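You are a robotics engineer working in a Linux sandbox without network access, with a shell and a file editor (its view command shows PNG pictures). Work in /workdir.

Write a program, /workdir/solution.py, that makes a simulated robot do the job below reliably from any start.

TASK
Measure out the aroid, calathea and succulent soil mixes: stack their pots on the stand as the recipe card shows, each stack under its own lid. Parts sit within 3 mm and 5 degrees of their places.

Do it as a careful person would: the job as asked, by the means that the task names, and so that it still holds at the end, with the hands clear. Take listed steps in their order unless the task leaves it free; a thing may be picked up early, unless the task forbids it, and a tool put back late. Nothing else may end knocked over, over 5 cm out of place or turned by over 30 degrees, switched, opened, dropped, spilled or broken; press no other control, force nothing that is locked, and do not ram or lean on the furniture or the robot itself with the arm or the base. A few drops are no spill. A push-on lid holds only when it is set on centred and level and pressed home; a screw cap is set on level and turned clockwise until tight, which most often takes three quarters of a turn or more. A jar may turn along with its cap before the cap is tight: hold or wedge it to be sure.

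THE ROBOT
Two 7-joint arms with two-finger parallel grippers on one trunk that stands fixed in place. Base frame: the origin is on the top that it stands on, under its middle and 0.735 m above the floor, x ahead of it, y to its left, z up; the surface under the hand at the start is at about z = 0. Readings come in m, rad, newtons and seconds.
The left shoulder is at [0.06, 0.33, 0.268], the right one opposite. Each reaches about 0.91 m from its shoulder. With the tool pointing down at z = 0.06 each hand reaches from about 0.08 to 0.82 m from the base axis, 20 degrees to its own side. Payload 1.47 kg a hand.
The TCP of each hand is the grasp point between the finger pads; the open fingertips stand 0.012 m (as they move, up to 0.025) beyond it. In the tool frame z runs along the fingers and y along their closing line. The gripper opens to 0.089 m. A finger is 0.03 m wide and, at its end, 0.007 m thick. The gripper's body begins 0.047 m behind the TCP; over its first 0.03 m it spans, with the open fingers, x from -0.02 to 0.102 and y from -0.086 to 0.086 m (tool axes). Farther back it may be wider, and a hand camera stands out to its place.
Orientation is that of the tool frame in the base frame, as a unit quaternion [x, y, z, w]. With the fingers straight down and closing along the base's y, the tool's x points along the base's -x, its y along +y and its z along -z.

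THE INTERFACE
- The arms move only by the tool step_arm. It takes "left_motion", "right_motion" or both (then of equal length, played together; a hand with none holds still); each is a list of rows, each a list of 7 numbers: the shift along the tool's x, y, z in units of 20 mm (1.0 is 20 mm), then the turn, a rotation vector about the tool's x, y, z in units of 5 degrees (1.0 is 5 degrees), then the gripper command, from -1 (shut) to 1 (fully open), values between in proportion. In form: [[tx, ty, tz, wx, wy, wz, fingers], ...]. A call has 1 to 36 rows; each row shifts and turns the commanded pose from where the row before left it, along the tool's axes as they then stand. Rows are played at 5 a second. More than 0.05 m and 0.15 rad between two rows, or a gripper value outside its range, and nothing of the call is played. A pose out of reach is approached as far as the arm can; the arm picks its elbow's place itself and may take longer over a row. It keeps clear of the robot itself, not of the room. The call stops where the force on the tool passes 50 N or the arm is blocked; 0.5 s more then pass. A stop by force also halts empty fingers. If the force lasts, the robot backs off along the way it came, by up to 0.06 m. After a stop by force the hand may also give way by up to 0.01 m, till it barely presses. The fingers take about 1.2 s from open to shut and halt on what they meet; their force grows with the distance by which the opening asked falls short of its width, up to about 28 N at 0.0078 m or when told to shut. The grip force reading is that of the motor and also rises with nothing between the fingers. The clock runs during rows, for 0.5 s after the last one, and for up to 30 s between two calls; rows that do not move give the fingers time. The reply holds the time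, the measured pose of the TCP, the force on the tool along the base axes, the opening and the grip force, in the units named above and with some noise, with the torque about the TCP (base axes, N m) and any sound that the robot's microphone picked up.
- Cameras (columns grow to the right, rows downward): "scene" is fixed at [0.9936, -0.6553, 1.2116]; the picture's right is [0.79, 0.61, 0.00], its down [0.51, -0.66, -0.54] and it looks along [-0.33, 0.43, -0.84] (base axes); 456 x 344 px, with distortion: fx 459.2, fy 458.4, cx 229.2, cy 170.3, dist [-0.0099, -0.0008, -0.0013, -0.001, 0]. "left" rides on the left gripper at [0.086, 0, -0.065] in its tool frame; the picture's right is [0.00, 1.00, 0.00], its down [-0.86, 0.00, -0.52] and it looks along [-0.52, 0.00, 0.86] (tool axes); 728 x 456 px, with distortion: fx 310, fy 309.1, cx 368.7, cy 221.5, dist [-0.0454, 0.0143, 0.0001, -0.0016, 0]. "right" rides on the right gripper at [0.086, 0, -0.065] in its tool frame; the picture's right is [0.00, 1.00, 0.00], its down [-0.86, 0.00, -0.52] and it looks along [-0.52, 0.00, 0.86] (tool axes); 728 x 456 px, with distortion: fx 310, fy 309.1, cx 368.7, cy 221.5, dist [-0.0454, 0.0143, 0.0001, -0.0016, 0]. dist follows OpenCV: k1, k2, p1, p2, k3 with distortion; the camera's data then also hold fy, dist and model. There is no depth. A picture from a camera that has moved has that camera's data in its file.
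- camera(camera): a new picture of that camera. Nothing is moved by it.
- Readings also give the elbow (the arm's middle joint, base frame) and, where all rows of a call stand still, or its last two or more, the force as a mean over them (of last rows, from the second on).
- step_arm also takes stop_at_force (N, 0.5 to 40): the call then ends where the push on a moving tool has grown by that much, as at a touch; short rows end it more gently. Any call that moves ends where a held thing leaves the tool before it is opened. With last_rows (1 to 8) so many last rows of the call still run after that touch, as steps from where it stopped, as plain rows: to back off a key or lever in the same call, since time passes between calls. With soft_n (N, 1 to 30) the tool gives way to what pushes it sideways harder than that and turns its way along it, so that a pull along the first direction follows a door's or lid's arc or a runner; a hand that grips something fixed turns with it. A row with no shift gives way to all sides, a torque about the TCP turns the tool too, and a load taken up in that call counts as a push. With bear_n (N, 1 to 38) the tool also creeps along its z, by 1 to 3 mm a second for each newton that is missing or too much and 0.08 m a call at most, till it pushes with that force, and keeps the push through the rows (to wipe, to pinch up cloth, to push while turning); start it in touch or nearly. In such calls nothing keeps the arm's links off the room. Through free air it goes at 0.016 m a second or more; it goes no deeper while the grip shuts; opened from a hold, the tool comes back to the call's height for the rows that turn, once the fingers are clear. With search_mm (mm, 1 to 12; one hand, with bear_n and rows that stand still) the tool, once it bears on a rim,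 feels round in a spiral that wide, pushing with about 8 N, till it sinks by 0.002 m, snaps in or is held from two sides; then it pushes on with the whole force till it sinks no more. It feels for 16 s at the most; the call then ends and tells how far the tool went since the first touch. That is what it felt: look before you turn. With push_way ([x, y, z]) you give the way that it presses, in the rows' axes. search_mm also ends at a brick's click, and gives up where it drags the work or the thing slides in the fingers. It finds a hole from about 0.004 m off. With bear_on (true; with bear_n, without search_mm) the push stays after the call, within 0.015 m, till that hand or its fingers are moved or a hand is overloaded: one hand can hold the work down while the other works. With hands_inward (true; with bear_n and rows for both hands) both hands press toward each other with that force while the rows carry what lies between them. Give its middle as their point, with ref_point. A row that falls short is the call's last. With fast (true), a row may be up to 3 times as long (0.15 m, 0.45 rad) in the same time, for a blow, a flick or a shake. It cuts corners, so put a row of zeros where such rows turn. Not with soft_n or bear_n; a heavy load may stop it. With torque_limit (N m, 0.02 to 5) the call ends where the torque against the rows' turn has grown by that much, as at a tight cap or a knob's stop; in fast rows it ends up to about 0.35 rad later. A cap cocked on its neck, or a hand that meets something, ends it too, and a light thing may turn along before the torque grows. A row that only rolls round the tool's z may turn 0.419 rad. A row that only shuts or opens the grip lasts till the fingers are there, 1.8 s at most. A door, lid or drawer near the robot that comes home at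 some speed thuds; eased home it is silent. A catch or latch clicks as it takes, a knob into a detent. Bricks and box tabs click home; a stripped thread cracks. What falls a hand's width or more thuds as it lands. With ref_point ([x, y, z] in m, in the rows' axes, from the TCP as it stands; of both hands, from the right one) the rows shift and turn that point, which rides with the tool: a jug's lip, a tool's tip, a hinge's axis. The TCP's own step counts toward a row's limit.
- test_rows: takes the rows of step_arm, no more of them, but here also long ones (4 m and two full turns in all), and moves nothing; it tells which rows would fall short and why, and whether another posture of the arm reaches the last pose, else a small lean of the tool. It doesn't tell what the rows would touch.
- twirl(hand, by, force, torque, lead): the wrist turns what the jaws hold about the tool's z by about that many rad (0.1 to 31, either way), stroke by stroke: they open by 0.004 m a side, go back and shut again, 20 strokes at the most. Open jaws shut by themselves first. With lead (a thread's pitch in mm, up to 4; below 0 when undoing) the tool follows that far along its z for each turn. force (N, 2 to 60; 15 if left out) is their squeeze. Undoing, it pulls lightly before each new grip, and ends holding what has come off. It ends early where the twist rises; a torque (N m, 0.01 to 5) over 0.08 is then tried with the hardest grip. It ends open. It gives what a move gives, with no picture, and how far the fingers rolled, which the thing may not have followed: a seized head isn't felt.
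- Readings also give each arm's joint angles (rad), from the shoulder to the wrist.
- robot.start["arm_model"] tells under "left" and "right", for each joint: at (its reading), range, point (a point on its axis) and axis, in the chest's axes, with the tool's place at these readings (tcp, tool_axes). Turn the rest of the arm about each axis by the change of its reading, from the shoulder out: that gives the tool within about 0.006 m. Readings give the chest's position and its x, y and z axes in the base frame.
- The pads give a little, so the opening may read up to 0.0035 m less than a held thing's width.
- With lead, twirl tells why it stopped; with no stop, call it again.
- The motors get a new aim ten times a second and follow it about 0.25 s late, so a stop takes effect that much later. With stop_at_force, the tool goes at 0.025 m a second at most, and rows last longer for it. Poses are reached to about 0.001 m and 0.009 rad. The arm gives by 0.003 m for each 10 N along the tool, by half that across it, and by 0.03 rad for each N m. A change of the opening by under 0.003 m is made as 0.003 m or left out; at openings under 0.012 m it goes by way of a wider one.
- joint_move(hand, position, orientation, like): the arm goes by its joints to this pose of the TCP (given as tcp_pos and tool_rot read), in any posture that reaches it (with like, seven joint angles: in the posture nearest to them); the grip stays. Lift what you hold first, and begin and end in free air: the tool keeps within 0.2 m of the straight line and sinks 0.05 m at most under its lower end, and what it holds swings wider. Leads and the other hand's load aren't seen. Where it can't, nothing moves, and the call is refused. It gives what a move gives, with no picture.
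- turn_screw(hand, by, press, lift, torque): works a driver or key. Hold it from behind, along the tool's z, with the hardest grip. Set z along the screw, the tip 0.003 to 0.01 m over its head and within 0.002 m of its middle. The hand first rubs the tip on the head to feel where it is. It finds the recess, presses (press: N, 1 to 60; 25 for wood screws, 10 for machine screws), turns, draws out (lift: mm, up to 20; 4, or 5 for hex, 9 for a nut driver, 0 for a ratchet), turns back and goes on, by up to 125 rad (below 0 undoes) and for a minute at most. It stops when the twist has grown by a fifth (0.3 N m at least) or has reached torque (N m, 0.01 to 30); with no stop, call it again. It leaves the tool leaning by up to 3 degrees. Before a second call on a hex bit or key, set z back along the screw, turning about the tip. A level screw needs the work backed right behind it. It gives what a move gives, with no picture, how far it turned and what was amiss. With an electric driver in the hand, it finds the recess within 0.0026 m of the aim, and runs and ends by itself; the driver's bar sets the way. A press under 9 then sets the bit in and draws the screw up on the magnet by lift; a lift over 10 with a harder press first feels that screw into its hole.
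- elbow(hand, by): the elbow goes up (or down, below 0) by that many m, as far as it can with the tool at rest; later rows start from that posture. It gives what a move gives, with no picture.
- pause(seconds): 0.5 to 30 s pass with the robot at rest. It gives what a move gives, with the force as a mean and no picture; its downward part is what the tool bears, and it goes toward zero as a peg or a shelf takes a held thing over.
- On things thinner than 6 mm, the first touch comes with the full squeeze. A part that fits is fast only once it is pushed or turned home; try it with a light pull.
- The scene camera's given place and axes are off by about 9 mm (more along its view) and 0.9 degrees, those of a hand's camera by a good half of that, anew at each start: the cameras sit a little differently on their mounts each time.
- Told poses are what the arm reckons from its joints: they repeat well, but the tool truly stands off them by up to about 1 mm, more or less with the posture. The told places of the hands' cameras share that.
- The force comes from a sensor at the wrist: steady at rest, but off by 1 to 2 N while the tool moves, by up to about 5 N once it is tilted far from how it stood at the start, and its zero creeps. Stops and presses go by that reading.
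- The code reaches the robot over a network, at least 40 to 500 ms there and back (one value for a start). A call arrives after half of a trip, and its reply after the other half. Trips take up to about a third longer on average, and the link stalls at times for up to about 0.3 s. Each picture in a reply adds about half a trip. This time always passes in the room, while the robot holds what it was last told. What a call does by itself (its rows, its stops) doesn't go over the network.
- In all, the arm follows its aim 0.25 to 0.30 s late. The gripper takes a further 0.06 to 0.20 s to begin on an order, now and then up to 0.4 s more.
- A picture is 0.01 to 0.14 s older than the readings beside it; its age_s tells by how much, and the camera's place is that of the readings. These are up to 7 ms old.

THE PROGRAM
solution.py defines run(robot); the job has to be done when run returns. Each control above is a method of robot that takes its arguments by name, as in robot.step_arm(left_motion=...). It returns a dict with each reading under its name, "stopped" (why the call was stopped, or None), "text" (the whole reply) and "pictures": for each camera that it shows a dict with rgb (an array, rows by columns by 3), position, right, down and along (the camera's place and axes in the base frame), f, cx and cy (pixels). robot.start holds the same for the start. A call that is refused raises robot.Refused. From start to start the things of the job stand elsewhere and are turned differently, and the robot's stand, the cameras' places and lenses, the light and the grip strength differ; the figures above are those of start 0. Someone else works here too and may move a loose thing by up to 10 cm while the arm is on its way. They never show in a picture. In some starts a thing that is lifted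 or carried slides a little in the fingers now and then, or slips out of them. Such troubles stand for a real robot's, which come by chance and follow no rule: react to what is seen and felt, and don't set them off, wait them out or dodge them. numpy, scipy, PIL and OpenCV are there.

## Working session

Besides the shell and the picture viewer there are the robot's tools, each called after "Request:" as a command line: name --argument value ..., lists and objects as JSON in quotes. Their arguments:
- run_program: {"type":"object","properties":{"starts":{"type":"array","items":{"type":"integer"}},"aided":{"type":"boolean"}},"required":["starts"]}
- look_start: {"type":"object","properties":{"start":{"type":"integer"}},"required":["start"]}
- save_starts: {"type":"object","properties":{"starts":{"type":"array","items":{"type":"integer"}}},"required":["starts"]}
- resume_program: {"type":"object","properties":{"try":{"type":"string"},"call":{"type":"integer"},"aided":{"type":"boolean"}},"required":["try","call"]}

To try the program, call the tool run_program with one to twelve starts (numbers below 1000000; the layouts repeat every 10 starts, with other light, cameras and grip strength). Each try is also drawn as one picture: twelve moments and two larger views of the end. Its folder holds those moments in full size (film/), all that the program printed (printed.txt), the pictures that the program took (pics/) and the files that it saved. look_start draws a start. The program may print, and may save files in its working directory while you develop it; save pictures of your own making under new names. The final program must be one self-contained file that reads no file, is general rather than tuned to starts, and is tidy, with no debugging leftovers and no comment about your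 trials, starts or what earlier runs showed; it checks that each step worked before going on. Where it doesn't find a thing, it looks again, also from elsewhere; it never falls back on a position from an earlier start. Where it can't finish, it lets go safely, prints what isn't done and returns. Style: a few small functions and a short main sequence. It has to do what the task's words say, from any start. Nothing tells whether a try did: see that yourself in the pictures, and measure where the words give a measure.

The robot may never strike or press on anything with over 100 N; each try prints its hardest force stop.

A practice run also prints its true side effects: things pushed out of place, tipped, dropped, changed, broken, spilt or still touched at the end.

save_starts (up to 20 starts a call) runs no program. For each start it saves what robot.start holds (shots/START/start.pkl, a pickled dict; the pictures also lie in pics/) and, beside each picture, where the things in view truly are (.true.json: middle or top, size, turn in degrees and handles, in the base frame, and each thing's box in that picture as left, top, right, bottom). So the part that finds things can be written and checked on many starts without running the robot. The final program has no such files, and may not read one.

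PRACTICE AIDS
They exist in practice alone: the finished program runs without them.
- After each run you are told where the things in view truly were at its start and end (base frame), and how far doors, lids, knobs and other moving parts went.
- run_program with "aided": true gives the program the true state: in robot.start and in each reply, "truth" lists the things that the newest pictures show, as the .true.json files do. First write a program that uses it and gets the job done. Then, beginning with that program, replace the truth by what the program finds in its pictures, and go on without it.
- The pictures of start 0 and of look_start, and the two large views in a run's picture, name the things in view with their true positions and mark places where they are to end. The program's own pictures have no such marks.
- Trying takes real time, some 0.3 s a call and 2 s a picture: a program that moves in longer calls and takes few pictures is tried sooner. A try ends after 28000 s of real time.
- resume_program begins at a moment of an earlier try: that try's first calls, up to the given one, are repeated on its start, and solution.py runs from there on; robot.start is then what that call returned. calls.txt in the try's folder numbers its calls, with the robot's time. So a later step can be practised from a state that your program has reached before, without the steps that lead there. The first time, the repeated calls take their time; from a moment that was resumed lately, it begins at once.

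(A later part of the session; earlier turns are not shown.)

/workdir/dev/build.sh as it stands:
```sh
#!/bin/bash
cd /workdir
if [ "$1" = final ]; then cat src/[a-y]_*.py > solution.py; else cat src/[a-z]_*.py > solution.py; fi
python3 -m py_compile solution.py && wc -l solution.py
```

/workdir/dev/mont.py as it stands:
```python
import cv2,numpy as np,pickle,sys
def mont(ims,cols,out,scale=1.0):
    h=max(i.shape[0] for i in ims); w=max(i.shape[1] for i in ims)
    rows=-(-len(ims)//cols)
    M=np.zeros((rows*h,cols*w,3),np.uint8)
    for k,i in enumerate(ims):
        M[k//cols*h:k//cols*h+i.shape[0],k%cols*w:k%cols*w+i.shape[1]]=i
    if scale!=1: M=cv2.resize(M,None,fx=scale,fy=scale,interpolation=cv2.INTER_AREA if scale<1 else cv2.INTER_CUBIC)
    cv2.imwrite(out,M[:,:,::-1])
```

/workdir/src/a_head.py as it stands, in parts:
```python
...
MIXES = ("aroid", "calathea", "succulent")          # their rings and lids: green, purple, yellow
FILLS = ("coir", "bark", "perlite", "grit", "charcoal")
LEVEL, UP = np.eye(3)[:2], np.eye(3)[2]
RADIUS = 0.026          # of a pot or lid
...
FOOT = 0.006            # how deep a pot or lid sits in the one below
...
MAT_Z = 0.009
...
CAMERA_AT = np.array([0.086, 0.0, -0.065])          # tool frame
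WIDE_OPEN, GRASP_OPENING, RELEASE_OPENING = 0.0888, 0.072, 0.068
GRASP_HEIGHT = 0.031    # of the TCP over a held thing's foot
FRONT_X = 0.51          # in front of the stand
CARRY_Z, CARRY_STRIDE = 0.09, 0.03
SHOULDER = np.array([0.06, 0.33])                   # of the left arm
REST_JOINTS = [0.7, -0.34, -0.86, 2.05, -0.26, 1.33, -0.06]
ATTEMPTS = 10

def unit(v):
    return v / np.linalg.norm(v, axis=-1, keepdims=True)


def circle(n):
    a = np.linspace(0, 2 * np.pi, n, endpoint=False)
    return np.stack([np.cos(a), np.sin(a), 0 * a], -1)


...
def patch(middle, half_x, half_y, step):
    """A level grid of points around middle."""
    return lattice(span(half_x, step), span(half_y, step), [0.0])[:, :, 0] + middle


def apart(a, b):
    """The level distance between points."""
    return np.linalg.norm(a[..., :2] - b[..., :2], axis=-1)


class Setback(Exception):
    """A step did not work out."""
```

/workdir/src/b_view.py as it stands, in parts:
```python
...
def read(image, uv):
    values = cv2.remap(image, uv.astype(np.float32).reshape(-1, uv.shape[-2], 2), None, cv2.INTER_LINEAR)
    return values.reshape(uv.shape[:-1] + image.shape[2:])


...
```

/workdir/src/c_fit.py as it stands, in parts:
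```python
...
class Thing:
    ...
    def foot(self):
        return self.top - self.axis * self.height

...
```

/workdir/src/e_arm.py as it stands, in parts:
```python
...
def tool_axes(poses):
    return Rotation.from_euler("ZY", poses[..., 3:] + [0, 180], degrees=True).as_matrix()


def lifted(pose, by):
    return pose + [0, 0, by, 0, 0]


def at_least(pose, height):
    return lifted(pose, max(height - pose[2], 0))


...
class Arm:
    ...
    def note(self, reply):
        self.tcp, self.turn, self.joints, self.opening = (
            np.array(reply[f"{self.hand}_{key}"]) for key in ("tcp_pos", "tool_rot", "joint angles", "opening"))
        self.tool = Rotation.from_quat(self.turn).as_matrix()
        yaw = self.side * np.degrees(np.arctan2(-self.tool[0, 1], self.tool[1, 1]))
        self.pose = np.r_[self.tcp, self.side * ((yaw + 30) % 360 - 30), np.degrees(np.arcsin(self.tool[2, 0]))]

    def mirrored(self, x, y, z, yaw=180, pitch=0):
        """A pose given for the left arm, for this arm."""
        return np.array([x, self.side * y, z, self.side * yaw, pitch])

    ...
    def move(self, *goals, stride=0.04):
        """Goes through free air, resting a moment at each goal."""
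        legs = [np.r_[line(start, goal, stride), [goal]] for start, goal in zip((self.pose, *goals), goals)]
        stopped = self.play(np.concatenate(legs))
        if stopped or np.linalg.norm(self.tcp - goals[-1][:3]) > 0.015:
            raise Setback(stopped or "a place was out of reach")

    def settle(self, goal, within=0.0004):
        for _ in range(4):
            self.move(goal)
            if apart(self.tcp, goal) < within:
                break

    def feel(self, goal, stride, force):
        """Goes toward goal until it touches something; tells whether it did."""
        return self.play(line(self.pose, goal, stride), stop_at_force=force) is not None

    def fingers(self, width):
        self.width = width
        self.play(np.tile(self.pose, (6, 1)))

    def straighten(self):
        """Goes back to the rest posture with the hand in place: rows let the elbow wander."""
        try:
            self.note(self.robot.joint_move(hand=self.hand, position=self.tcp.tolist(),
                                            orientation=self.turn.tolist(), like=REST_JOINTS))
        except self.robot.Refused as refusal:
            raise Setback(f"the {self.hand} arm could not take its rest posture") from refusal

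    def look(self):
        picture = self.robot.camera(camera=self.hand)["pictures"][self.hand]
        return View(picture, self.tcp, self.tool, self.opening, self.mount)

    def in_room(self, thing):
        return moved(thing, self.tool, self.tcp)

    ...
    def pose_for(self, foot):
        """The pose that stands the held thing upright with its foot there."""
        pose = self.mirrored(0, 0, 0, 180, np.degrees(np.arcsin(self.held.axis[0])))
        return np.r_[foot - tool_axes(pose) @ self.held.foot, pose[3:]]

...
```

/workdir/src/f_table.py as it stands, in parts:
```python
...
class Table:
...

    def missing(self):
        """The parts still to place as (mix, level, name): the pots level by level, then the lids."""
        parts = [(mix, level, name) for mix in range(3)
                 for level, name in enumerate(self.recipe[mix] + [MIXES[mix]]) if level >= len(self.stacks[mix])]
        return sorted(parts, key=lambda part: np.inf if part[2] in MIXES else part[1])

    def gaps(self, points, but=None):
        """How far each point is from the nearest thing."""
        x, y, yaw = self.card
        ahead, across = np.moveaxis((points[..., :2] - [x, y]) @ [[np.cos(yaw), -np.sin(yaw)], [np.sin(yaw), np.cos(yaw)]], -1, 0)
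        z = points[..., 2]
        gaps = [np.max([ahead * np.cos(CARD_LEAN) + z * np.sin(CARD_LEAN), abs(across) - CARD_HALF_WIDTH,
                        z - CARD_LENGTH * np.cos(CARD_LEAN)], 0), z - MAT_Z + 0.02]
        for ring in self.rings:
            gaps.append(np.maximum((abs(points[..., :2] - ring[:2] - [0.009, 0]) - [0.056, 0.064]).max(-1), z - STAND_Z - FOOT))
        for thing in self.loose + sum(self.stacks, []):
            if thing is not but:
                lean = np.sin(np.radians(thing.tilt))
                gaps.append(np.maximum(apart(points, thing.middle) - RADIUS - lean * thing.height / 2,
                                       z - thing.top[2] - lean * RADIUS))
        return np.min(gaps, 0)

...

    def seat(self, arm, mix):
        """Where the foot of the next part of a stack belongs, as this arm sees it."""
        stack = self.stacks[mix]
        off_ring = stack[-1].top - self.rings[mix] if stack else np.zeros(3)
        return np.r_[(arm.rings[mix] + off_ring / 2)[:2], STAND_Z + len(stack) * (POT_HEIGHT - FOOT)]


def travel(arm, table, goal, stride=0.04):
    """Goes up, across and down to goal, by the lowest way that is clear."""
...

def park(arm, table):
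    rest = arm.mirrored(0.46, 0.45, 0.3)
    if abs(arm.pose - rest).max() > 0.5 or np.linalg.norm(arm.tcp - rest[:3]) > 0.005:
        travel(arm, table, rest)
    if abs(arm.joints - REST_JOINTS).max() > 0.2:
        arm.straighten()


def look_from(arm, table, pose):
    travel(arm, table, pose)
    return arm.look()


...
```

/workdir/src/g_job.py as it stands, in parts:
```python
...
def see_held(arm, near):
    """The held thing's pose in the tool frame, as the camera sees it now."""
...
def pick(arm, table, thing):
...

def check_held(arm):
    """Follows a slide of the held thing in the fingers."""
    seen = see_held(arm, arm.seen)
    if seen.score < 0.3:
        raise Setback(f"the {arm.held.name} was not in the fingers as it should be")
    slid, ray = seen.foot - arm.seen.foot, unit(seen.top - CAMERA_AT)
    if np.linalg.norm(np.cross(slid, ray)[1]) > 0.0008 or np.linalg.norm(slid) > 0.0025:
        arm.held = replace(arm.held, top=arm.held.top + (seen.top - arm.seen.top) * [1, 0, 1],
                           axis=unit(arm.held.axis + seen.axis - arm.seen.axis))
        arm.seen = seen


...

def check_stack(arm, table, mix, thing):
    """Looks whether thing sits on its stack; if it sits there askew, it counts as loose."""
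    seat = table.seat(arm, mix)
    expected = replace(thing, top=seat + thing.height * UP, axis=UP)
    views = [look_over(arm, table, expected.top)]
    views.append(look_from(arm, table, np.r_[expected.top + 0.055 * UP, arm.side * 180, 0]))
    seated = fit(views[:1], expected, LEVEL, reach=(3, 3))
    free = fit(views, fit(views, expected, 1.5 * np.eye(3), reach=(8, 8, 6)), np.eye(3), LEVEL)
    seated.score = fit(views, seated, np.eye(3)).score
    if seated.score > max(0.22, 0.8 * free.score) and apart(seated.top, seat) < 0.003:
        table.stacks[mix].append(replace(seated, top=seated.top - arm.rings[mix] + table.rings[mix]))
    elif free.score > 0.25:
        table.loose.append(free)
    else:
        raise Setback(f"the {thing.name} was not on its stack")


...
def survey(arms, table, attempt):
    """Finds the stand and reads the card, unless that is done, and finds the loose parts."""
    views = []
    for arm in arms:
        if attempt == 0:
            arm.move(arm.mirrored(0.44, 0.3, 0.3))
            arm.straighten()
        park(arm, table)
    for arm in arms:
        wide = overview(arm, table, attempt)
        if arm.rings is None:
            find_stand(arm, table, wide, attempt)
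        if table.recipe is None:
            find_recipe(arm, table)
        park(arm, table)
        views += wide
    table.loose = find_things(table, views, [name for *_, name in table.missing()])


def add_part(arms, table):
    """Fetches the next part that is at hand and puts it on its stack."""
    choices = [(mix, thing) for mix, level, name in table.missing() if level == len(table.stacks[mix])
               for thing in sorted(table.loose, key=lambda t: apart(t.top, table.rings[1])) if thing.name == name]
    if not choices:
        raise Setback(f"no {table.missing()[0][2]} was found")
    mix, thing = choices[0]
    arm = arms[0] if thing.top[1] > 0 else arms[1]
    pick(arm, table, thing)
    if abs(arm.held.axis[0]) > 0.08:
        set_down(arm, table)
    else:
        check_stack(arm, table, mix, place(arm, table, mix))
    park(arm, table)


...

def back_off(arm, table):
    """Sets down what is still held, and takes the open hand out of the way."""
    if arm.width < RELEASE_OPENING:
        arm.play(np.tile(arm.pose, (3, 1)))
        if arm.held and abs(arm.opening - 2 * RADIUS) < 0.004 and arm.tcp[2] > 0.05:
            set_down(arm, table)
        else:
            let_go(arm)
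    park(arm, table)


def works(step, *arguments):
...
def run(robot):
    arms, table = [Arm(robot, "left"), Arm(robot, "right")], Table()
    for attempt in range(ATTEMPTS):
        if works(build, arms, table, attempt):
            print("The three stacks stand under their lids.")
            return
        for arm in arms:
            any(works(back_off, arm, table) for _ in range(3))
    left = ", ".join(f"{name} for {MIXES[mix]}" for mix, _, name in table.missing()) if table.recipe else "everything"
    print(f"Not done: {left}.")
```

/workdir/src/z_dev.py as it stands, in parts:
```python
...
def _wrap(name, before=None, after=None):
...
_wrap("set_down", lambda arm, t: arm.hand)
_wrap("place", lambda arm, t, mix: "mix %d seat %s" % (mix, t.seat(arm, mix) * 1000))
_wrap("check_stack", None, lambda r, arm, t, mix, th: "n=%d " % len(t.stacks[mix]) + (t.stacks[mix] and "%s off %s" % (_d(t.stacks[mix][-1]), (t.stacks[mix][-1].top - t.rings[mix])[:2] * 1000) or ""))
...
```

```bash
cd /workdir; python3 - <<'E'
def sub(f,a,b,n=1):
    s=open(f).read(); assert a in s,(f,a); open(f,'w').write(s.replace(a,b,n))
def between(f,a,b,new):
    s=open(f).read(); i=s.index(a); j=s.index(b,i) if b else len(s); open(f,'w').write(s[:i]+new+s[j:])
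sub('src/a_head.py',"REST_JOINTS = [0.7, -0.34, -0.86, 2.05, -0.26, 1.33, -0.06]\n",
"REST = (0.46, 0.45, 0.3)\nREST_JOINTS = [0.7, -0.34, -0.86, 2.05, -0.26, 1.33, -0.06]     # keeps the shoulder off the card\n")
f='src/e_arm.py'
between(f,"    def straighten","    def look(self)",'''    def rest(self):
        """Goes by its joints to the rest posture, from which rows let the elbow wander."""
        pose = self.mirrored(*REST)
        turn = Rotation.from_matrix(tool_axes(pose)).as_quat()
        try:
            self.note(self.robot.joint_move(hand=self.hand, position=pose[:3].tolist(), orientation=turn.tolist(),
                                            like=REST_JOINTS))
        except self.robot.Refused as refusal:
            raise Setback(f"the {self.hand} arm could not take its rest posture") from refusal

    def reaches(self, points):
        return abs(apart(points, self.mirrored(*SHOULDER, 0)) - 0.48) < 0.19

''')
f='src/f_table.py'
between(f,"    def missing","    def gaps",'''    def missing(self):
        """The parts still to place as (turn, mix, name): the pots level by level, then the lids."""
        return sorted((level if name in FILLS else 10 + mix, mix, name) for mix in range(3)
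                      for level, name in enumerate(self.recipe[mix] + [MIXES[mix]]) if level >= len(self.stacks[mix]))

''')
between(f,"def park","def look_from",'''def park(arm, table):
    if abs(arm.joints - REST_JOINTS).max() > 0.05:
        travel(arm, table, arm.mirrored(*REST))
        arm.rest()


''')
sub(f,"    def seat(self",'''    def free_spots(self, arm, height):
        """Points over the mat, away from its edges, within the arm's reach."""
        spots = patch(np.r_[0.49, self.rings[1, 1], height], 0.12, 0.4, 0.02).reshape(-1, 3)
        return spots[arm.reaches(spots)]

    def seat(self''')
sub(f,"free_spots","spots")
f='src/g_job.py'
between(f,"def check_held","def check_stack",'''def sits_well(arm):
    """Whether the held thing stands upright and far enough out of the fingers to be stacked."""
    return abs(arm.held.axis[0]) < 0.07 and arm.held.foot[2] > GRASP_HEIGHT - 0.0035


def check_held(arm):
    """Follows a slide of the held thing in the fingers; tells whether it still sits well."""
    seen = see_held(arm, arm.seen)
    if seen.score < 0.3:
        raise Setback(f"the {arm.held.name} was not in the fingers as it should be")
    slid, ray = seen.foot - arm.seen.foot, unit(seen.top - CAMERA_AT)
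    if abs(np.cross(slid, ray)[1]) > 0.0008 or np.linalg.norm(slid) > 0.0025:
        arm.held = replace(arm.held, top=arm.held.top + (seen.top - arm.seen.top) * [1, 0, 1],
                           axis=unit(arm.held.axis + seen.axis - arm.seen.axis))
        arm.seen = seen
    return sits_well(arm)


def let_go(arm):
    """Opens the fingers and rises clear of what they held."""
    arm.held = None
    arm.fingers(RELEASE_OPENING)
    arm.move(lifted(arm.pose, 0.05))


def set_down(arm, table):
    """Stands the held thing upright on the nearest free spot of the mat."""
    spots = table.spots(arm, MAT_Z)
    room = table.room(arm, np.array([arm.pose_for(spot + 0.01 * UP) for spot in spots]))
    spot = spots[np.argmax(np.minimum(room, 0.02) - 0.02 * apart(spots, arm.tcp))]
    travel(arm, table, arm.pose_for(spot + 0.02 * UP), CARRY_STRIDE)
    arm.feel(arm.pose_for(spot - 0.012 * UP), 0.002, 3)
    thing = arm.in_room(arm.held)
    let_go(arm)
    table.loose.append(replace(thing, top=np.r_[thing.top[:2], MAT_Z + thing.height], axis=UP))


def safest_way(arm, table, thing, mix):
    """The risk and the two points of the way to a stack that leads least over other things."""
    front = np.r_[FRONT_X, arm.side * max(arm.side * table.rings[mix, 1], -0.14), 0.025]
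    vias, risk = table.spots(arm, front[2]), 0
    for end in (np.r_[thing.top[:2], front[2]], front):
        gaps = table.gaps(np.linspace(end, vias, 25), thing)
        risk += apart(vias, end) * (0.03 + np.clip((RADIUS + 0.01 - gaps) / 0.01, 0, 1).mean(0))
    return risk.min(), [vias[risk.argmin()], front]


def carry(arm, table, way):
    for x, y, _ in way:
        travel(arm, table, np.array([x, y, CARRY_Z, arm.side * 180, 0]), CARRY_STRIDE)


def insert(arm, seat):
    """Lowers the held thing into its seat, trying places around it where it lands on the rim.

    Tells whether it is in; it is not if it has slid too far in the fingers."""
    over = arm.pose_for(seat + (FOOT + 0.016) * UP)
    arm.move(at_least(arm.pose, over[2]), over, stride=CARRY_STRIDE)
    for offset in np.r_[[[0, 0, 0]], 0.0012 * circle(6), 0.0024 * circle(10)]:
        if not check_held(arm):
            return False
        arm.settle(arm.pose_for(seat + offset + (FOOT + 0.003) * UP))
        if not arm.feel(arm.pose_for(seat + offset - 0.008 * UP), 0.001, 3):
            break
        if arm.in_room(arm.held).foot[2] < seat[2] + 0.0035:
            return True
        arm.move(lifted(arm.pose, 0.005))
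    raise Setback(f"the {arm.held.name} did not go into its seat")


''')
sub(f,"""        if attempt == 0:
            arm.move(arm.mirrored(0.44, 0.3, 0.3))
            arm.straighten()
""","")
between(f,"def add_part","def back_off",'''def next_part(arms, table):
    """Of the parts whose turn it is, the one with the safest way: its arm, itself, its mix and that way."""
    missing, choices = table.missing(), []
    for turn, mix, name in missing:
        for thing in table.loose:
            if turn == missing[0][0] and thing.name == name:
                arm = arms[0] if thing.top[1] > 0 else arms[1]
                risk, way = safest_way(arm, table, thing, mix)
                choices.append((risk, (arm, thing, mix, way)))
    if not choices:
        raise Setback(f"no {missing[0][2]} was found")
    return min(choices, key=lambda choice: choice[0])[1]


def add_part(arms, table):
    """Puts the next part on its stack; one that sits badly in the fingers is set down to be taken anew."""
    arm, thing, mix, way = next_part(arms, table)
    pick(arm, table, thing)
    if sits_well(arm):
        carry(arm, table, way)
    if check_held(arm) and insert(arm, table.seat(arm, mix)):
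        let_go(arm)
        check_stack(arm, table, mix, thing)
    else:
        set_down(arm, table)
    park(arm, table)


def build(arms, table, attempt):
    survey(arms, table, attempt)
    for _ in range(2 * len(table.missing()) + 2):
        if not table.missing():
            return
        add_part(arms, table)
    raise Setback("the parts kept sitting badly in the fingers")


''')
sub(f,"""    for attempt in range(ATTEMPTS):
        if works""","""    for arm in arms:
        works(arm.rest)
    for attempt in range(ATTEMPTS):
        if works""")
sub(f,"for mix, _, name in table.missing()","for _, mix, name in table.missing()")
f='src/z_dev.py'
sub(f,'''_wrap("place", lambda arm, t, mix: "mix %d seat %s" % (mix, t.seat(arm, mix) * 1000))''','''_wrap("insert", lambda arm, seat: seat * 1000, lambda r, *a: r)
_wrap("carry", lambda arm, t, way: np.array(way)[:, :2].ravel() * 1000)''')
E
dev/build.sh
```

```text
947 solution.py
```

Request:
run_program --starts '[60,61,62,63,64,65,66,67,68,69]'

```text
start 60: the program ran to its end; ended at 1108 s after 626 calls; force stops 0; side effects: none; picture: runs/012_start60/film.png
truly, at the start (base frame, m): coco coir pot middle [0.566, -0.177, 0.027], turned -103.0 degrees; orchid bark pot middle [0.529, 0.101, 0.027], turned -161.0 degrees; perlite pot middle [0.556, 0.446, 0.027], turned -2.0 degrees; orchid bark pot middle [0.561, -0.421, 0.027], turned 147.0 degrees; charcoal pot middle [0.624, 0.124, 0.027], turned -23.0 degrees; aroid lid middle [0.438, 0.31, 0.019], turned -87.0 degrees; coco coir pot middle [0.474, -0.215, 0.027], turned -104.0 degrees; coco coir pot middle [0.392, 0.424, 0.027], turned -96.0 degrees; orchid bark pot middle [0.343, -0.315, 0.027], turned -92.0 degrees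; coco coir pot middle [0.474, 0.196, 0.027], turned 177.0 degrees; perlite pot middle [0.636, 0.042, 0.027], turned -20.0 degrees; calathea lid middle [0.566, 0.201, 0.019], turned 178.0 degrees; grit pot middle [0.358, 0.212, 0.027], turned -92.0 degrees; coco coir pot middle [0.32, 0.289, 0.025], turned 104.0 degrees; grit pot middle [0.538, -0.039, 0.027], turned 153.0 degrees; perlite pot middle [0.388, -0.19, 0.027], turned -59.0 degrees
truly, at the end (base frame, m): coco coir pot middle [0.401, -0.078, 0.051], turned -101.0 degrees; orchid bark pot middle [0.402, -0.078, 0.081], turned -160.0 degrees; perlite pot middle [0.403, 0.014, 0.171], turned -2.0 degrees; orchid bark pot middle [0.402, 0.014, 0.111], turned 144.0 degrees; charcoal pot middle [0.402, -0.078, 0.171], turned -23.0 degrees; aroid lid middle [0.403, -0.078, 0.193], turned -86.0 degrees; coco coir pot middle [0.401, 0.015, 0.051], turned -135.0 degrees; coco coir pot middle [0.402, 0.015, 0.081], turned -97.0 degrees; orchid bark pot middle [0.402, -0.078, 0.141], turned -93.0 degrees; coco coir pot middle [0.403, 0.107, 0.081], turned 134.0 degrees; perlite pot middle [0.402, -0.078, 0.111], turned 25.0 degrees; calathea lid middle [0.403, 0.013, 0.193], turned 178.0 degrees; grit pot middle [0.403, 0.107, 0.111], turned 177.0 degrees; coco coir pot middle [0.402, 0.014, 0.141], turned 107.0 degrees; grit pot middle [0.402, 0.107, 0.051], turned 153.0 degrees; perlite pot middle [0.403, 0.107, 0.141], turned 16.0 degrees
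Setback: stopped in row 19 (right hand): the held thing left the tool; the commanded pose is now the measured one.
The three stacks stand under their lids.

start 61: the program ran to its end; ended at 1035 s after 531 calls; force stops 0; side effects: none; picture: runs/012_start61/film.png
truly, at the start (base frame, m): coco coir pot middle [0.527, -0.18, 0.027], turned -11.0 degrees; orchid bark pot middle [0.377, 0.321, 0.027], turned 36.0 degrees; perlite pot middle [0.508, 0.438, 0.027], turned -36.0 degrees; orchid bark pot middle [0.623, -0.275, 0.027], turned 24.0 degrees; charcoal pot middle [0.527, 0.086, 0.027], turned -12.0 degrees; aroid lid middle [0.36, 0.414, 0.019], turned -129.0 degrees; coco coir pot middle [0.537, -0.282, 0.027], turned 9.0 degrees; coco coir pot middle [0.62, 0.213, 0.027], turned 168.0 degrees; orchid bark pot middle [0.596, -0.384, 0.027], turned 91.0 degrees; coco coir pot middle [0.495, 0.319, 0.027], turned 90.0 degrees; perlite pot middle [0.56, -0.107, 0.027], turned 89.0 degrees; calathea lid middle [0.634, -0.052, 0.019], turned -18.0 degrees; grit pot middle [0.633, 0.395, 0.027], turned 35.0 degrees; coco coir pot middle [0.633, 0.086, 0.027], turned -2.0 degrees; grit pot middle [0.382, -0.238, 0.027], turned -14.0 degrees; perlite pot middle [0.384, -0.381, 0.027], turned -139.0 degrees
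truly, at the end (base frame, m): coco coir pot middle [0.402, 0.107, 0.081], turned -42.0 degrees; orchid bark pot middle [0.402, -0.078, 0.081], turned 36.0 degrees; perlite pot middle [0.402, 0.107, 0.141], turned -36.0 degrees; orchid bark pot middle [0.402, 0.015, 0.111], turned 24.0 degrees; charcoal pot middle [0.402, -0.078, 0.171], turned -12.0 degrees; aroid lid middle [0.401, -0.078, 0.193], turned -129.0 degrees; coco coir pot middle [0.402, 0.015, 0.141], turned 9.0 degrees; coco coir pot middle [0.401, -0.077, 0.051], turned 168.0 degrees; orchid bark pot middle [0.402, -0.078, 0.141], turned 91.0 degrees; coco coir pot middle [0.402, 0.014, 0.081], turned 90.0 degrees; perlite pot middle [0.402, -0.078, 0.111], turned 90.0 degrees; calathea lid middle [0.401, 0.015, 0.193], turned -18.0 degrees; grit pot middle [0.402, 0.107, 0.051], turned 36.0 degrees; coco coir pot middle [0.402, 0.014, 0.051], turned -2.0 degrees; grit pot middle [0.402, 0.107, 0.111], turned -13.0 degrees; perlite pot middle [0.401, 0.015, 0.171], turned -140.0 degrees
The three stacks stand under their lids.

start 62: the program ran to its end; ended at 966 s after 561 calls; force stops 0; side effects: none; picture: runs/012_start62/film.png
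truly, at the start (base frame, m): coco coir pot middle [0.527, -0.181, 0.027], turned 136.0 degrees; orchid bark pot middle [0.466, 0.247, 0.027], turned -91.0 degrees; perlite pot middle [0.437, 0.356, 0.027], turned -129.0 degrees; orchid bark pot middle [0.482, -0.264, 0.027], turned -64.0 degrees; charcoal pot middle [0.635, 0.023, 0.027], turned 142.0 degrees; aroid lid middle [0.594, 0.409, 0.019], turned -2.0 degrees; coco coir pot middle [0.352, -0.367, 0.027], turned -20.0 degrees; coco coir pot middle [0.335, 0.354, 0.027], turned -79.0 degrees; orchid bark pot middle [0.388, -0.28, 0.027], turned -146.0 degrees; coco coir pot middle [0.482, 0.464, 0.025], turned 37.0 degrees; perlite pot middle [0.478, -0.361, 0.027], turned -9.0 degrees; calathea lid middle [0.534, 0.039, 0.019], turned 104.0 degrees; grit pot middle [0.542, 0.328, 0.027], turned 123.0 degrees; coco coir pot middle [0.539, 0.128, 0.027], turned 76.0 degrees; grit pot middle [0.514, -0.077, 0.027], turned -55.0 degrees; perlite pot middle [0.388, -0.19, 0.027], turned -59.0 degrees
truly, at the end (base frame, m): coco coir pot middle [0.401, 0.015, 0.051], turned 141.0 degrees; orchid bark pot middle [0.401, -0.078, 0.141], turned -91.0 degrees; perlite pot middle [0.402, 0.107, 0.141], turned -129.0 degrees; orchid bark pot middle [0.402, -0.077, 0.081], turned -109.0 degrees; charcoal pot middle [0.401, -0.078, 0.171], turned 142.0 degrees; aroid lid middle [0.402, -0.078, 0.193], turned -2.0 degrees; coco coir pot middle [0.402, 0.015, 0.081], turned -35.0 degrees; coco coir pot middle [0.402, 0.014, 0.141], turned -79.0 degrees; orchid bark pot middle [0.402, 0.015, 0.111], turned 170.0 degrees; coco coir pot middle [0.403, 0.106, 0.081], turned -49.0 degrees; perlite pot middle [0.402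, 0.014, 0.171], turned -9.0 degrees; calathea lid middle [0.402, 0.014, 0.193], turned 103.0 degrees; grit pot middle [0.402, 0.107, 0.051], turned 122.0 degrees; coco coir pot middle [0.402, -0.077, 0.051], turned 121.0 degrees; grit pot middle [0.403, 0.107, 0.111], turned -55.0 degrees; perlite pot middle [0.402, -0.078, 0.111], turned 31.0 degrees
Setback: the coir was no longer in its place.
The three stacks stand under their lids.

start 63: the program ran to its end; ended at 920 s after 525 calls; force stops 0; side effects: none; picture: runs/012_start63/film.png
truly, at the start (base frame, m): coco coir pot middle [0.635, -0.254, 0.027], turned 180.0 degrees; orchid bark pot middle [0.49, 0.261, 0.027], turned -30.0 degrees; perlite pot middle [0.633, 0.311, 0.027], turned 13.0 degrees; orchid bark pot middle [0.539, -0.274, 0.027], turned -95.0 degrees; charcoal pot middle [0.629, 0.08, 0.027], turned 104.0 degrees; aroid lid middle [0.503, 0.42, 0.019], turned 17.0 degrees; coco coir pot middle [0.342, -0.368, 0.027], turned 7.0 degrees; coco coir pot middle [0.357, 0.322, 0.027], turned 90.0 degrees; orchid bark pot middle [0.374, -0.203, 0.027], turned -12.0 degrees; coco coir pot middle [0.389, 0.22, 0.027], turned -109.0 degrees; perlite pot middle [0.477, -0.174, 0.027], turned -128.0 degrees; calathea lid middle [0.527, 0.115, 0.019], turned 65.0 degrees; grit pot middle [0.616, 0.401, 0.027], turned 22.0 degrees; coco coir pot middle [0.59, 0.229, 0.027], turned -170.0 degrees; grit pot middle [0.598, -0.386, 0.027], turned -163.0 degrees; perlite pot middle [0.57, -0.109, 0.027], turned 87.0 degrees
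truly, at the end (base frame, m): coco coir pot middle [0.401, -0.078, 0.051], turned 179.0 degrees; orchid bark pot middle [0.402, -0.077, 0.081], turned -30.0 degrees; perlite pot middle [0.402, 0.014, 0.171], turned 12.0 degrees; orchid bark pot middle [0.402, 0.014, 0.111], turned -96.0 degrees; charcoal pot middle [0.402, -0.078, 0.171], turned 105.0 degrees; aroid lid middle [0.402, -0.079, 0.193], turned 17.0 degrees; coco coir pot middle [0.402, 0.014, 0.141], turned 7.0 degrees; coco coir pot middle [0.402, 0.014, 0.081], turned 90.0 degrees; orchid bark pot middle [0.402, -0.078, 0.141], turned 48.0 degrees; coco coir pot middle [0.403, 0.107, 0.081], turned 161.0 degrees; perlite pot middle [0.403, 0.107, 0.141], turned -83.0 degrees; calathea lid middle [0.402, 0.013, 0.193], turned 65.0 degrees; grit pot middle [0.402, 0.107, 0.051], turned 52.0 degrees; coco coir pot middle [0.402, 0.015, 0.051], turned 175.0 degrees; grit pot middle [0.403, 0.107, 0.111], turned -163.0 degrees; perlite pot middle [0.402, -0.077, 0.111], turned 87.0 degrees
The three stacks stand under their lids.

start 64: the program ran to its end; ended at 1036 s after 600 calls; force stops 0; side effects: none; picture: runs/012_start64/film.png
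truly, at the start (base frame, m): coco coir pot middle [0.625, 0.037, 0.027], turned 111.0 degrees; orchid bark pot middle [0.484, 0.27, 0.027], turned 127.0 degrees; perlite pot middle [0.493, 0.395, 0.027], turned -56.0 degrees; orchid bark pot middle [0.616, -0.216, 0.027], turned 16.0 degrees; charcoal pot middle [0.627, 0.259, 0.027], turned -122.0 degrees; aroid lid middle [0.618, 0.354, 0.019], turned 150.0 degrees; coco coir pot middle [0.55, -0.361, 0.027], turned -10.0 degrees; coco coir pot middle [0.313, 0.341, 0.023], turned 31.0 degrees; orchid bark pot middle [0.315, -0.235, 0.024], turned 139.0 degrees; coco coir pot middle [0.369, 0.468, 0.027], turned 25.0 degrees; perlite pot middle [0.476, -0.18, 0.027], turned 156.0 degrees; calathea lid middle [0.505, 0.03, 0.019], turned -95.0 degrees; grit pot middle [0.585, 0.435, 0.027], turned 11.0 degrees; coco coir pot middle [0.388, 0.256, 0.027], turned -52.0 degrees; grit pot middle [0.636, -0.051, 0.027], turned 33.0 degrees; perlite pot middle [0.5, -0.268, 0.027], turned 159.0 degrees
truly, at the end (base frame, m): coco coir pot middle [0.402, -0.027, 0.051], turned 117.0 degrees; orchid bark pot middle [0.402, 0.064, 0.111], turned 99.0 degrees; perlite pot middle [0.402, 0.157, 0.141], turned -55.0 degrees; orchid bark pot middle [0.402, -0.027, 0.081], turned 16.0 degrees; charcoal pot middle [0.402, -0.028, 0.171], turned -122.0 degrees; aroid lid middle [0.402, -0.028, 0.193], turned 151.0 degrees; coco coir pot middle [0.402, 0.157, 0.081], turned -10.0 degrees; coco coir pot middle [0.402, 0.064, 0.051], turned 61.0 degrees; orchid bark pot middle [0.402, -0.027, 0.141], turned 141.0 degrees; coco coir pot middle [0.402, 0.064, 0.081], turned 25.0 degrees; perlite pot middle [0.403, -0.027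, 0.111], turned -174.0 degrees; calathea lid middle [0.402, 0.063, 0.193], turned -97.0 degrees; grit pot middle [0.402, 0.156, 0.111], turned 42.0 degrees; coco coir pot middle [0.402, 0.064, 0.141], turned -142.0 degrees; grit pot middle [0.402, 0.157, 0.051], turned 32.0 degrees; perlite pot middle [0.402, 0.063, 0.171], turned 159.0 degrees
Setback: the coir was no longer in its place.
The three stacks stand under their lids.

start 65: the program ran to its end; ended at 954 s after 517 calls; force stops 0; side effects: none; picture: runs/012_start65/film.png
truly, at the start (base frame, m): coco coir pot middle [0.435, -0.291, 0.027], turned -151.0 degrees; orchid bark pot middle [0.611, 0.083, 0.027], turned -167.0 degrees; perlite pot middle [0.555, 0.305, 0.027], turned 80.0 degrees; orchid bark pot middle [0.617, -0.248, 0.027], turned -12.0 degrees; charcoal pot middle [0.513, 0.092, 0.027], turned -141.0 degrees; aroid lid middle [0.45, 0.442, 0.019], turned -137.0 degrees; coco coir pot middle [0.339, -0.368, 0.027], turned 88.0 degrees; coco coir pot middle [0.338, 0.307, 0.027], turned 140.0 degrees; orchid bark pot middle [0.569, -0.368, 0.027], turned -129.0 degrees; coco coir pot middle [0.389, 0.22, 0.027], turned -109.0 degrees; perlite pot middle [0.483, -0.19, 0.027], turned -72.0 degrees; calathea lid middle [0.555, -0.004, 0.019], turned -168.0 degrees; grit pot middle [0.593, 0.392, 0.027], turned -78.0 degrees; coco coir pot middle [0.449, 0.341, 0.027], turned -50.0 degrees; grit pot middle [0.576, -0.129, 0.027], turned -64.0 degrees; perlite pot middle [0.318, -0.281, 0.024], turned -30.0 degrees
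truly, at the end (base frame, m): coco coir pot middle [0.402, -0.077, 0.051], turned -151.0 degrees; orchid bark pot middle [0.402, -0.077, 0.081], turned -167.0 degrees; perlite pot middle [0.402, 0.107, 0.141], turned 81.0 degrees; orchid bark pot middle [0.401, 0.016, 0.111], turned -12.0 degrees; charcoal pot middle [0.402, -0.076, 0.171], turned -141.0 degrees; aroid lid middle [0.401, -0.076, 0.193], turned -137.0 degrees; coco coir pot middle [0.401, 0.016, 0.141], turned 133.0 degrees; coco coir pot middle [0.401, 0.015, 0.081], turned 140.0 degrees; orchid bark pot middle [0.402, -0.077, 0.141], turned -129.0 degrees; coco coir pot middle [0.401, 0.108, 0.081], turned 176.0 degrees; perlite pot middle [0.402, -0.077, 0.111], turned -42.0 degrees; calathea lid middle [0.401, 0.017, 0.193], turned -168.0 degrees; grit pot middle [0.401, 0.107, 0.051], turned -93.0 degrees; coco coir pot middle [0.401, 0.015, 0.051], turned -48.0 degrees; grit pot middle [0.401, 0.107, 0.111], turned -64.0 degrees; perlite pot middle [0.401, 0.016, 0.171], turned -27.0 degrees
The three stacks stand under their lids.

start 66: the program ran to its end; ended at 969 s after 572 calls; force stops 0; side effects: none; picture: runs/012_start66/film.png
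truly, at the start (base frame, m): coco coir pot middle [0.342, -0.197, 0.027], turned 82.0 degrees; orchid bark pot middle [0.358, 0.31, 0.027], turned -106.0 degrees; perlite pot middle [0.588, 0.532, 0.027], turned 65.0 degrees; orchid bark pot middle [0.439, -0.279, 0.027], turned 9.0 degrees; charcoal pot middle [0.635, 0.197, 0.027], turned -80.0 degrees; aroid lid middle [0.569, 0.4, 0.019], turned -15.0 degrees; coco coir pot middle [0.549, -0.206, 0.027], turned -158.0 degrees; coco coir pot middle [0.551, 0.237, 0.027], turned -15.0 degrees; orchid bark pot middle [0.344, -0.277, 0.027], turned -16.0 degrees; coco coir pot middle [0.381, 0.392, 0.027], turned 178.0 degrees; perlite pot middle [0.63, -0.179, 0.027], turned 68.0 degrees; calathea lid middle [0.531, 0.16, 0.019], turned 6.0 degrees; grit pot middle [0.481, 0.413, 0.027], turned -22.0 degrees; coco coir pot middle [0.629, 0.321, 0.027], turned 17.0 degrees; grit pot middle [0.521, 0.029, 0.027], turned -15.0 degrees; perlite pot middle [0.388, -0.09, 0.027], turned -59.0 degrees
truly, at the end (base frame, m): coco coir pot middle [0.402, 0.024, 0.051], turned 127.0 degrees; orchid bark pot middle [0.402, 0.025, 0.141], turned 164.0 degrees; perlite pot middle [0.402, 0.208, 0.141], turned 65.0 degrees; orchid bark pot middle [0.402, 0.024, 0.081], turned 9.0 degrees; charcoal pot middle [0.402, 0.024, 0.171], turned -80.0 degrees; aroid lid middle [0.402, 0.024, 0.193], turned -15.0 degrees; coco coir pot middle [0.401, 0.116, 0.051], turned -157.0 degrees; coco coir pot middle [0.402, 0.207, 0.081], turned 60.0 degrees; orchid bark pot middle [0.402, 0.116, 0.111], turned -16.0 degrees; coco coir pot middle [0.402, 0.116, 0.141], turned 133.0 degrees; perlite pot middle [0.401, 0.025, 0.111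], turned 67.0 degrees; calathea lid middle [0.402, 0.116, 0.193], turned 6.0 degrees; grit pot middle [0.402, 0.207, 0.051], turned -23.0 degrees; coco coir pot middle [0.401, 0.116, 0.081], turned 17.0 degrees; grit pot middle [0.402, 0.207, 0.111], turned -15.0 degrees; perlite pot middle [0.403, 0.116, 0.171], turned 16.0 degrees
Setback: a place was out of reach.
The three stacks stand under their lids.

start 67: the program ran to its end; ended at 1065 s after 529 calls; force stops 0; side effects: none; picture: runs/012_start67/film.png
truly, at the start (base frame, m): coco coir pot middle [0.579, -0.29, 0.027], turned 90.0 degrees; orchid bark pot middle [0.355, 0.121, 0.027], turned -36.0 degrees; perlite pot middle [0.484, 0.21, 0.027], turned 164.0 degrees; orchid bark pot middle [0.606, -0.43, 0.027], turned -70.0 degrees; charcoal pot middle [0.624, 0.006, 0.027], turned 82.0 degrees; aroid lid middle [0.531, 0.296, 0.019], turned 177.0 degrees; coco coir pot middle [0.614, -0.17, 0.027], turned 98.0 degrees; coco coir pot middle [0.487, 0.124, 0.027], turned -81.0 degrees; orchid bark pot middle [0.33, -0.4, 0.027], turned 170.0 degrees; coco coir pot middle [0.411, 0.296, 0.027], turned 9.0 degrees; perlite pot middle [0.477, -0.381, 0.027], turned -9.0 degrees; calathea lid middle [0.598, -0.085, 0.019], turned -69.0 degrees; grit pot middle [0.622, 0.269, 0.027], turned 77.0 degrees; coco coir pot middle [0.588, 0.165, 0.027], turned 110.0 degrees; grit pot middle [0.507, -0.195, 0.027], turned -77.0 degrees; perlite pot middle [0.363, -0.282, 0.027], turned 117.0 degrees
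truly, at the end (base frame, m): coco coir pot middle [0.402, -0.177, 0.051], turned 90.0 degrees; orchid bark pot middle [0.402, -0.084, 0.111], turned -111.0 degrees; perlite pot middle [0.401, 0.008, 0.141], turned 164.0 degrees; orchid bark pot middle [0.403, -0.177, 0.081], turned -70.0 degrees; charcoal pot middle [0.402, -0.176, 0.171], turned 81.0 degrees; aroid lid middle [0.402, -0.176, 0.193], turned 177.0 degrees; coco coir pot middle [0.401, -0.084, 0.051], turned 128.0 degrees; coco coir pot middle [0.401, 0.007, 0.081], turned -140.0 degrees; orchid bark pot middle [0.402, -0.176, 0.141], turned 170.0 degrees; coco coir pot middle [0.403, -0.084, 0.141], turned 13.0 degrees; perlite pot middle [0.403, -0.176, 0.111], turned -9.0 degrees; calathea lid middle [0.402, -0.084, 0.193], turned -68.0 degrees; grit pot middle [0.401, 0.008, 0.111], turned 77.0 degrees; coco coir pot middle [0.402, -0.084, 0.081], turned 110.0 degrees; grit pot middle [0.401, 0.007, 0.051], turned -78.0 degrees; perlite pot middle [0.403, -0.084, 0.171], turned -153.0 degrees
Setback: stopped in row 8 (left hand): the held thing left the tool; the commanded pose is now the measured one.
The three stacks stand under their lids.

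start 68: the program ran to its end; ended at 908 s after 521 calls; force stops 0; side effects: none; picture: runs/012_start68/film.png
truly, at the start (base frame, m): coco coir pot middle [0.635, -0.201, 0.027], turned 0.0 degrees; orchid bark pot middle [0.599, 0.022, 0.027], turned 169.0 degrees; perlite pot middle [0.56, 0.317, 0.027], turned -160.0 degrees; orchid bark pot middle [0.579, -0.421, 0.027], turned -163.0 degrees; charcoal pot middle [0.366, 0.387, 0.027], turned -42.0 degrees; aroid lid middle [0.496, 0.403, 0.019], turned -22.0 degrees; coco coir pot middle [0.483, -0.28, 0.027], turned 140.0 degrees; coco coir pot middle [0.33, 0.302, 0.027], turned -98.0 degrees; orchid bark pot middle [0.427, -0.413, 0.027], turned -95.0 degrees; coco coir pot middle [0.389, 0.22, 0.027], turned -109.0 degrees; perlite pot middle [0.512, 0.032, 0.027], turned 109.0 degrees; calathea lid middle [0.374, -0.169, 0.019], turned -85.0 degrees; grit pot middle [0.584, 0.409, 0.027], turned -157.0 degrees; coco coir pot middle [0.574, 0.156, 0.027], turned -34.0 degrees; grit pot middle [0.615, -0.07, 0.027], turned -36.0 degrees; perlite pot middle [0.528, -0.09, 0.027], turned 113.0 degrees
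truly, at the end (base frame, m): coco coir pot middle [0.402, 0.016, 0.141], turned 0.0 degrees; orchid bark pot middle [0.402, -0.077, 0.081], turned -162.0 degrees; perlite pot middle [0.403, 0.016, 0.171], turned -161.0 degrees; orchid bark pot middle [0.402, -0.077, 0.141], turned -162.0 degrees; charcoal pot middle [0.402, -0.078, 0.171], turned -42.0 degrees; aroid lid middle [0.401, -0.078, 0.193], turned -23.0 degrees; coco coir pot middle [0.402, -0.077, 0.051], turned 140.0 degrees; coco coir pot middle [0.401, 0.015, 0.081], turned -128.0 degrees; orchid bark pot middle [0.402, 0.016, 0.111], turned -95.0 degrees; coco coir pot middle [0.402, 0.107, 0.081], turned 162.0 degrees; perlite pot middle [0.402, 0.107, 0.141], turned 109.0 degrees; calathea lid middle [0.403, 0.016, 0.193], turned -10.0 degrees; grit pot middle [0.402, 0.107, 0.051], turned 172.0 degrees; coco coir pot middle [0.401, 0.015, 0.051], turned -34.0 degrees; grit pot middle [0.402, 0.107, 0.111], turned -36.0 degrees; perlite pot middle [0.402, -0.077, 0.111], turned 113.0 degrees
The three stacks stand under their lids.

start 69: the program ran to its end; ended at 945 s after 518 calls; force stops 0; side effects: none; picture: runs/012_start69/film.png
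truly, at the start (base frame, m): coco coir pot middle [0.637, -0.066, 0.027], turned -14.0 degrees; orchid bark pot middle [0.504, 0.264, 0.027], turned -124.0 degrees; perlite pot middle [0.356, 0.407, 0.027], turned 166.0 degrees; orchid bark pot middle [0.601, -0.377, 0.027], turned -39.0 degrees; charcoal pot middle [0.613, 0.108, 0.027], turned 147.0 degrees; aroid lid middle [0.556, 0.465, 0.016], turned -56.0 degrees; coco coir pot middle [0.433, -0.412, 0.027], turned -95.0 degrees; coco coir pot middle [0.457, 0.398, 0.027], turned -178.0 degrees; orchid bark pot middle [0.368, -0.316, 0.027], turned -48.0 degrees; coco coir pot middle [0.364, 0.312, 0.027], turned 156.0 degrees; perlite pot middle [0.503, -0.287, 0.027], turned -62.0 degrees; calathea lid middle [0.55, -0.02, 0.019], turned 135.0 degrees; grit pot middle [0.593, 0.372, 0.027], turned -56.0 degrees; coco coir pot middle [0.597, 0.284, 0.027], turned -130.0 degrees; grit pot middle [0.513, -0.169, 0.027], turned -89.0 degrees; perlite pot middle [0.422, -0.183, 0.027], turned 36.0 degrees
truly, at the end (base frame, m): coco coir pot middle [0.402, -0.077, 0.051], turned -13.0 degrees; orchid bark pot middle [0.402, 0.015, 0.111], turned -124.0 degrees; perlite pot middle [0.402, 0.107, 0.141], turned 167.0 degrees; orchid bark pot middle [0.402, -0.077, 0.081], turned -38.0 degrees; charcoal pot middle [0.402, -0.078, 0.171], turned 147.0 degrees; aroid lid middle [0.402, -0.078, 0.193], turned -150.0 degrees; coco coir pot middle [0.402, 0.015, 0.141], turned -96.0 degrees; coco coir pot middle [0.402, 0.107, 0.081], turned -179.0 degrees; orchid bark pot middle [0.401, -0.077, 0.141], turned -47.0 degrees; coco coir pot middle [0.401, 0.015, 0.081], turned -159.0 degrees; perlite pot middle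 [0.402, -0.077, 0.111], turned -63.0 degrees; calathea lid middle [0.402, 0.015, 0.193], turned 135.0 degrees; grit pot middle [0.402, 0.107, 0.051], turned -56.0 degrees; coco coir pot middle [0.402, 0.015, 0.051], turned 170.0 degrees; grit pot middle [0.402, 0.106, 0.111], turned -90.0 degrees; perlite pot middle [0.402, 0.015, 0.171], turned 125.0 degrees
The three stacks stand under their lids.
```

```bash
cd /workdir; mkdir -p keep; cp -r src keep/src_012; cat > dev/summ.sh <<'E'
#!/bin/bash
for d in /workdir/runs/$1_start*; do echo "== ${d##*_}" hops $(( $(grep -c "feel True" $d/log.txt) - $(grep -c "insert -> True" $d/log.txt) - $(grep -c " set_down" $d/log.txt) )) regrips $(grep -c " set_down" $d/log.txt) $(grep END $d/log.txt | sed 's/.*END j1min,-j1max,elbow x,-y,z//; s/array//g; s/[][{}(.]//g; s/  */ /g'); grep -h "SETBACK\|Trace\|Error" $d/log.txt | cut -c1-130; grep -h STOP $d/log.txt | awk '{print "     at",$(NF-3),$(NF-2),$(NF-1),$NF}'; done
E
chmod +x dev/summ.sh; dev/summ.sh 012; grep -B8 -A3 "SETBACK" runs/012_start66/log.txt | cut -c1-150
cat > dev/ends.py <<'E'
import sys,glob,cv2; sys.path.insert(0,'/workdir/dev')
from mont import mont
ims=[cv2.imread(sorted(glob.glob(d+'/film/*.png'))[-1])[:,:,::-1] for d in sorted(glob.glob(f'/workdir/runs/{sys.argv[1]}_start*'))]
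print(ims[0].shape)
mont([cv2.resize(i[60:260,60:300],None,fx=1.5,fy=1.5,interpolation=cv2.INTER_CUBIC) for i in ims],5,'/workdir/v/a.png',1)
E
python3 dev/ends.py 012
```

```text
== start60 hops 9 regrips 2 'left': -18, -159, -5, -48, 42), 'right': -12, -135, -5, -51, 46) cpu 73
 319   563 SETBACK in carry stopped in row 19 (right hand): the held thing left the tool; the commanded pose is now the measured o
     at [509.2 14.4 89.5] 0.0212
== start61 hops 8 regrips 0 'left': -18, -145, -8, -46, 44), 'right': -12, -145, -6, -46, 43) cpu 59
== start62 hops 3 regrips 1 'left': -17, -157, -6, -48, 42), 'right': -12, -164, -7, -49, 45) cpu 77
  74   158 SETBACK in pick the coir was no longer in its place pic 32
== start63 hops 5 regrips 0 'left': -17, -186, -5, -51, 44), 'right': -11, -152, -7, -47, 45) cpu 56
== start64 hops 6 regrips 3 'left': -10, -154, -8, -49, 44), 'right': -21, -148, -5, -46, 43) cpu 81
  74   160 SETBACK in pick the coir was no longer in its place pic 32
== start65 hops 0 regrips 1 'left': -18, -169, -4, -50, 42), 'right': -14, -151, -6, -45, 43) cpu 56
== start66 hops 8 regrips 0 'left': -3, -143, -5, -49, 46), 'right': -39, -138, -5, -44, 36) cpu 59
== start67 hops 0 regrips 0 'left': -44, -136, -5, -45, 42), 'right': 9, -189, -8, -49, 46) cpu 61
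 348   698 SETBACK in carry stopped in row 8 (left hand): the held thing left the tool; the commanded pose is now the measured one
     at [510. -76.6 90.1] 0.0228
== start68 hops 5 regrips 0 'left': -17, -149, -7, -46, 44), 'right': -12, -146, -2, -49, 43) cpu 57
== start69 hops 1 regrips 1 'left': -19, -176, -8, -51, 46), 'right': -13, -147, -5, -47, 43) cpu 56
(400, 640, 3)
```

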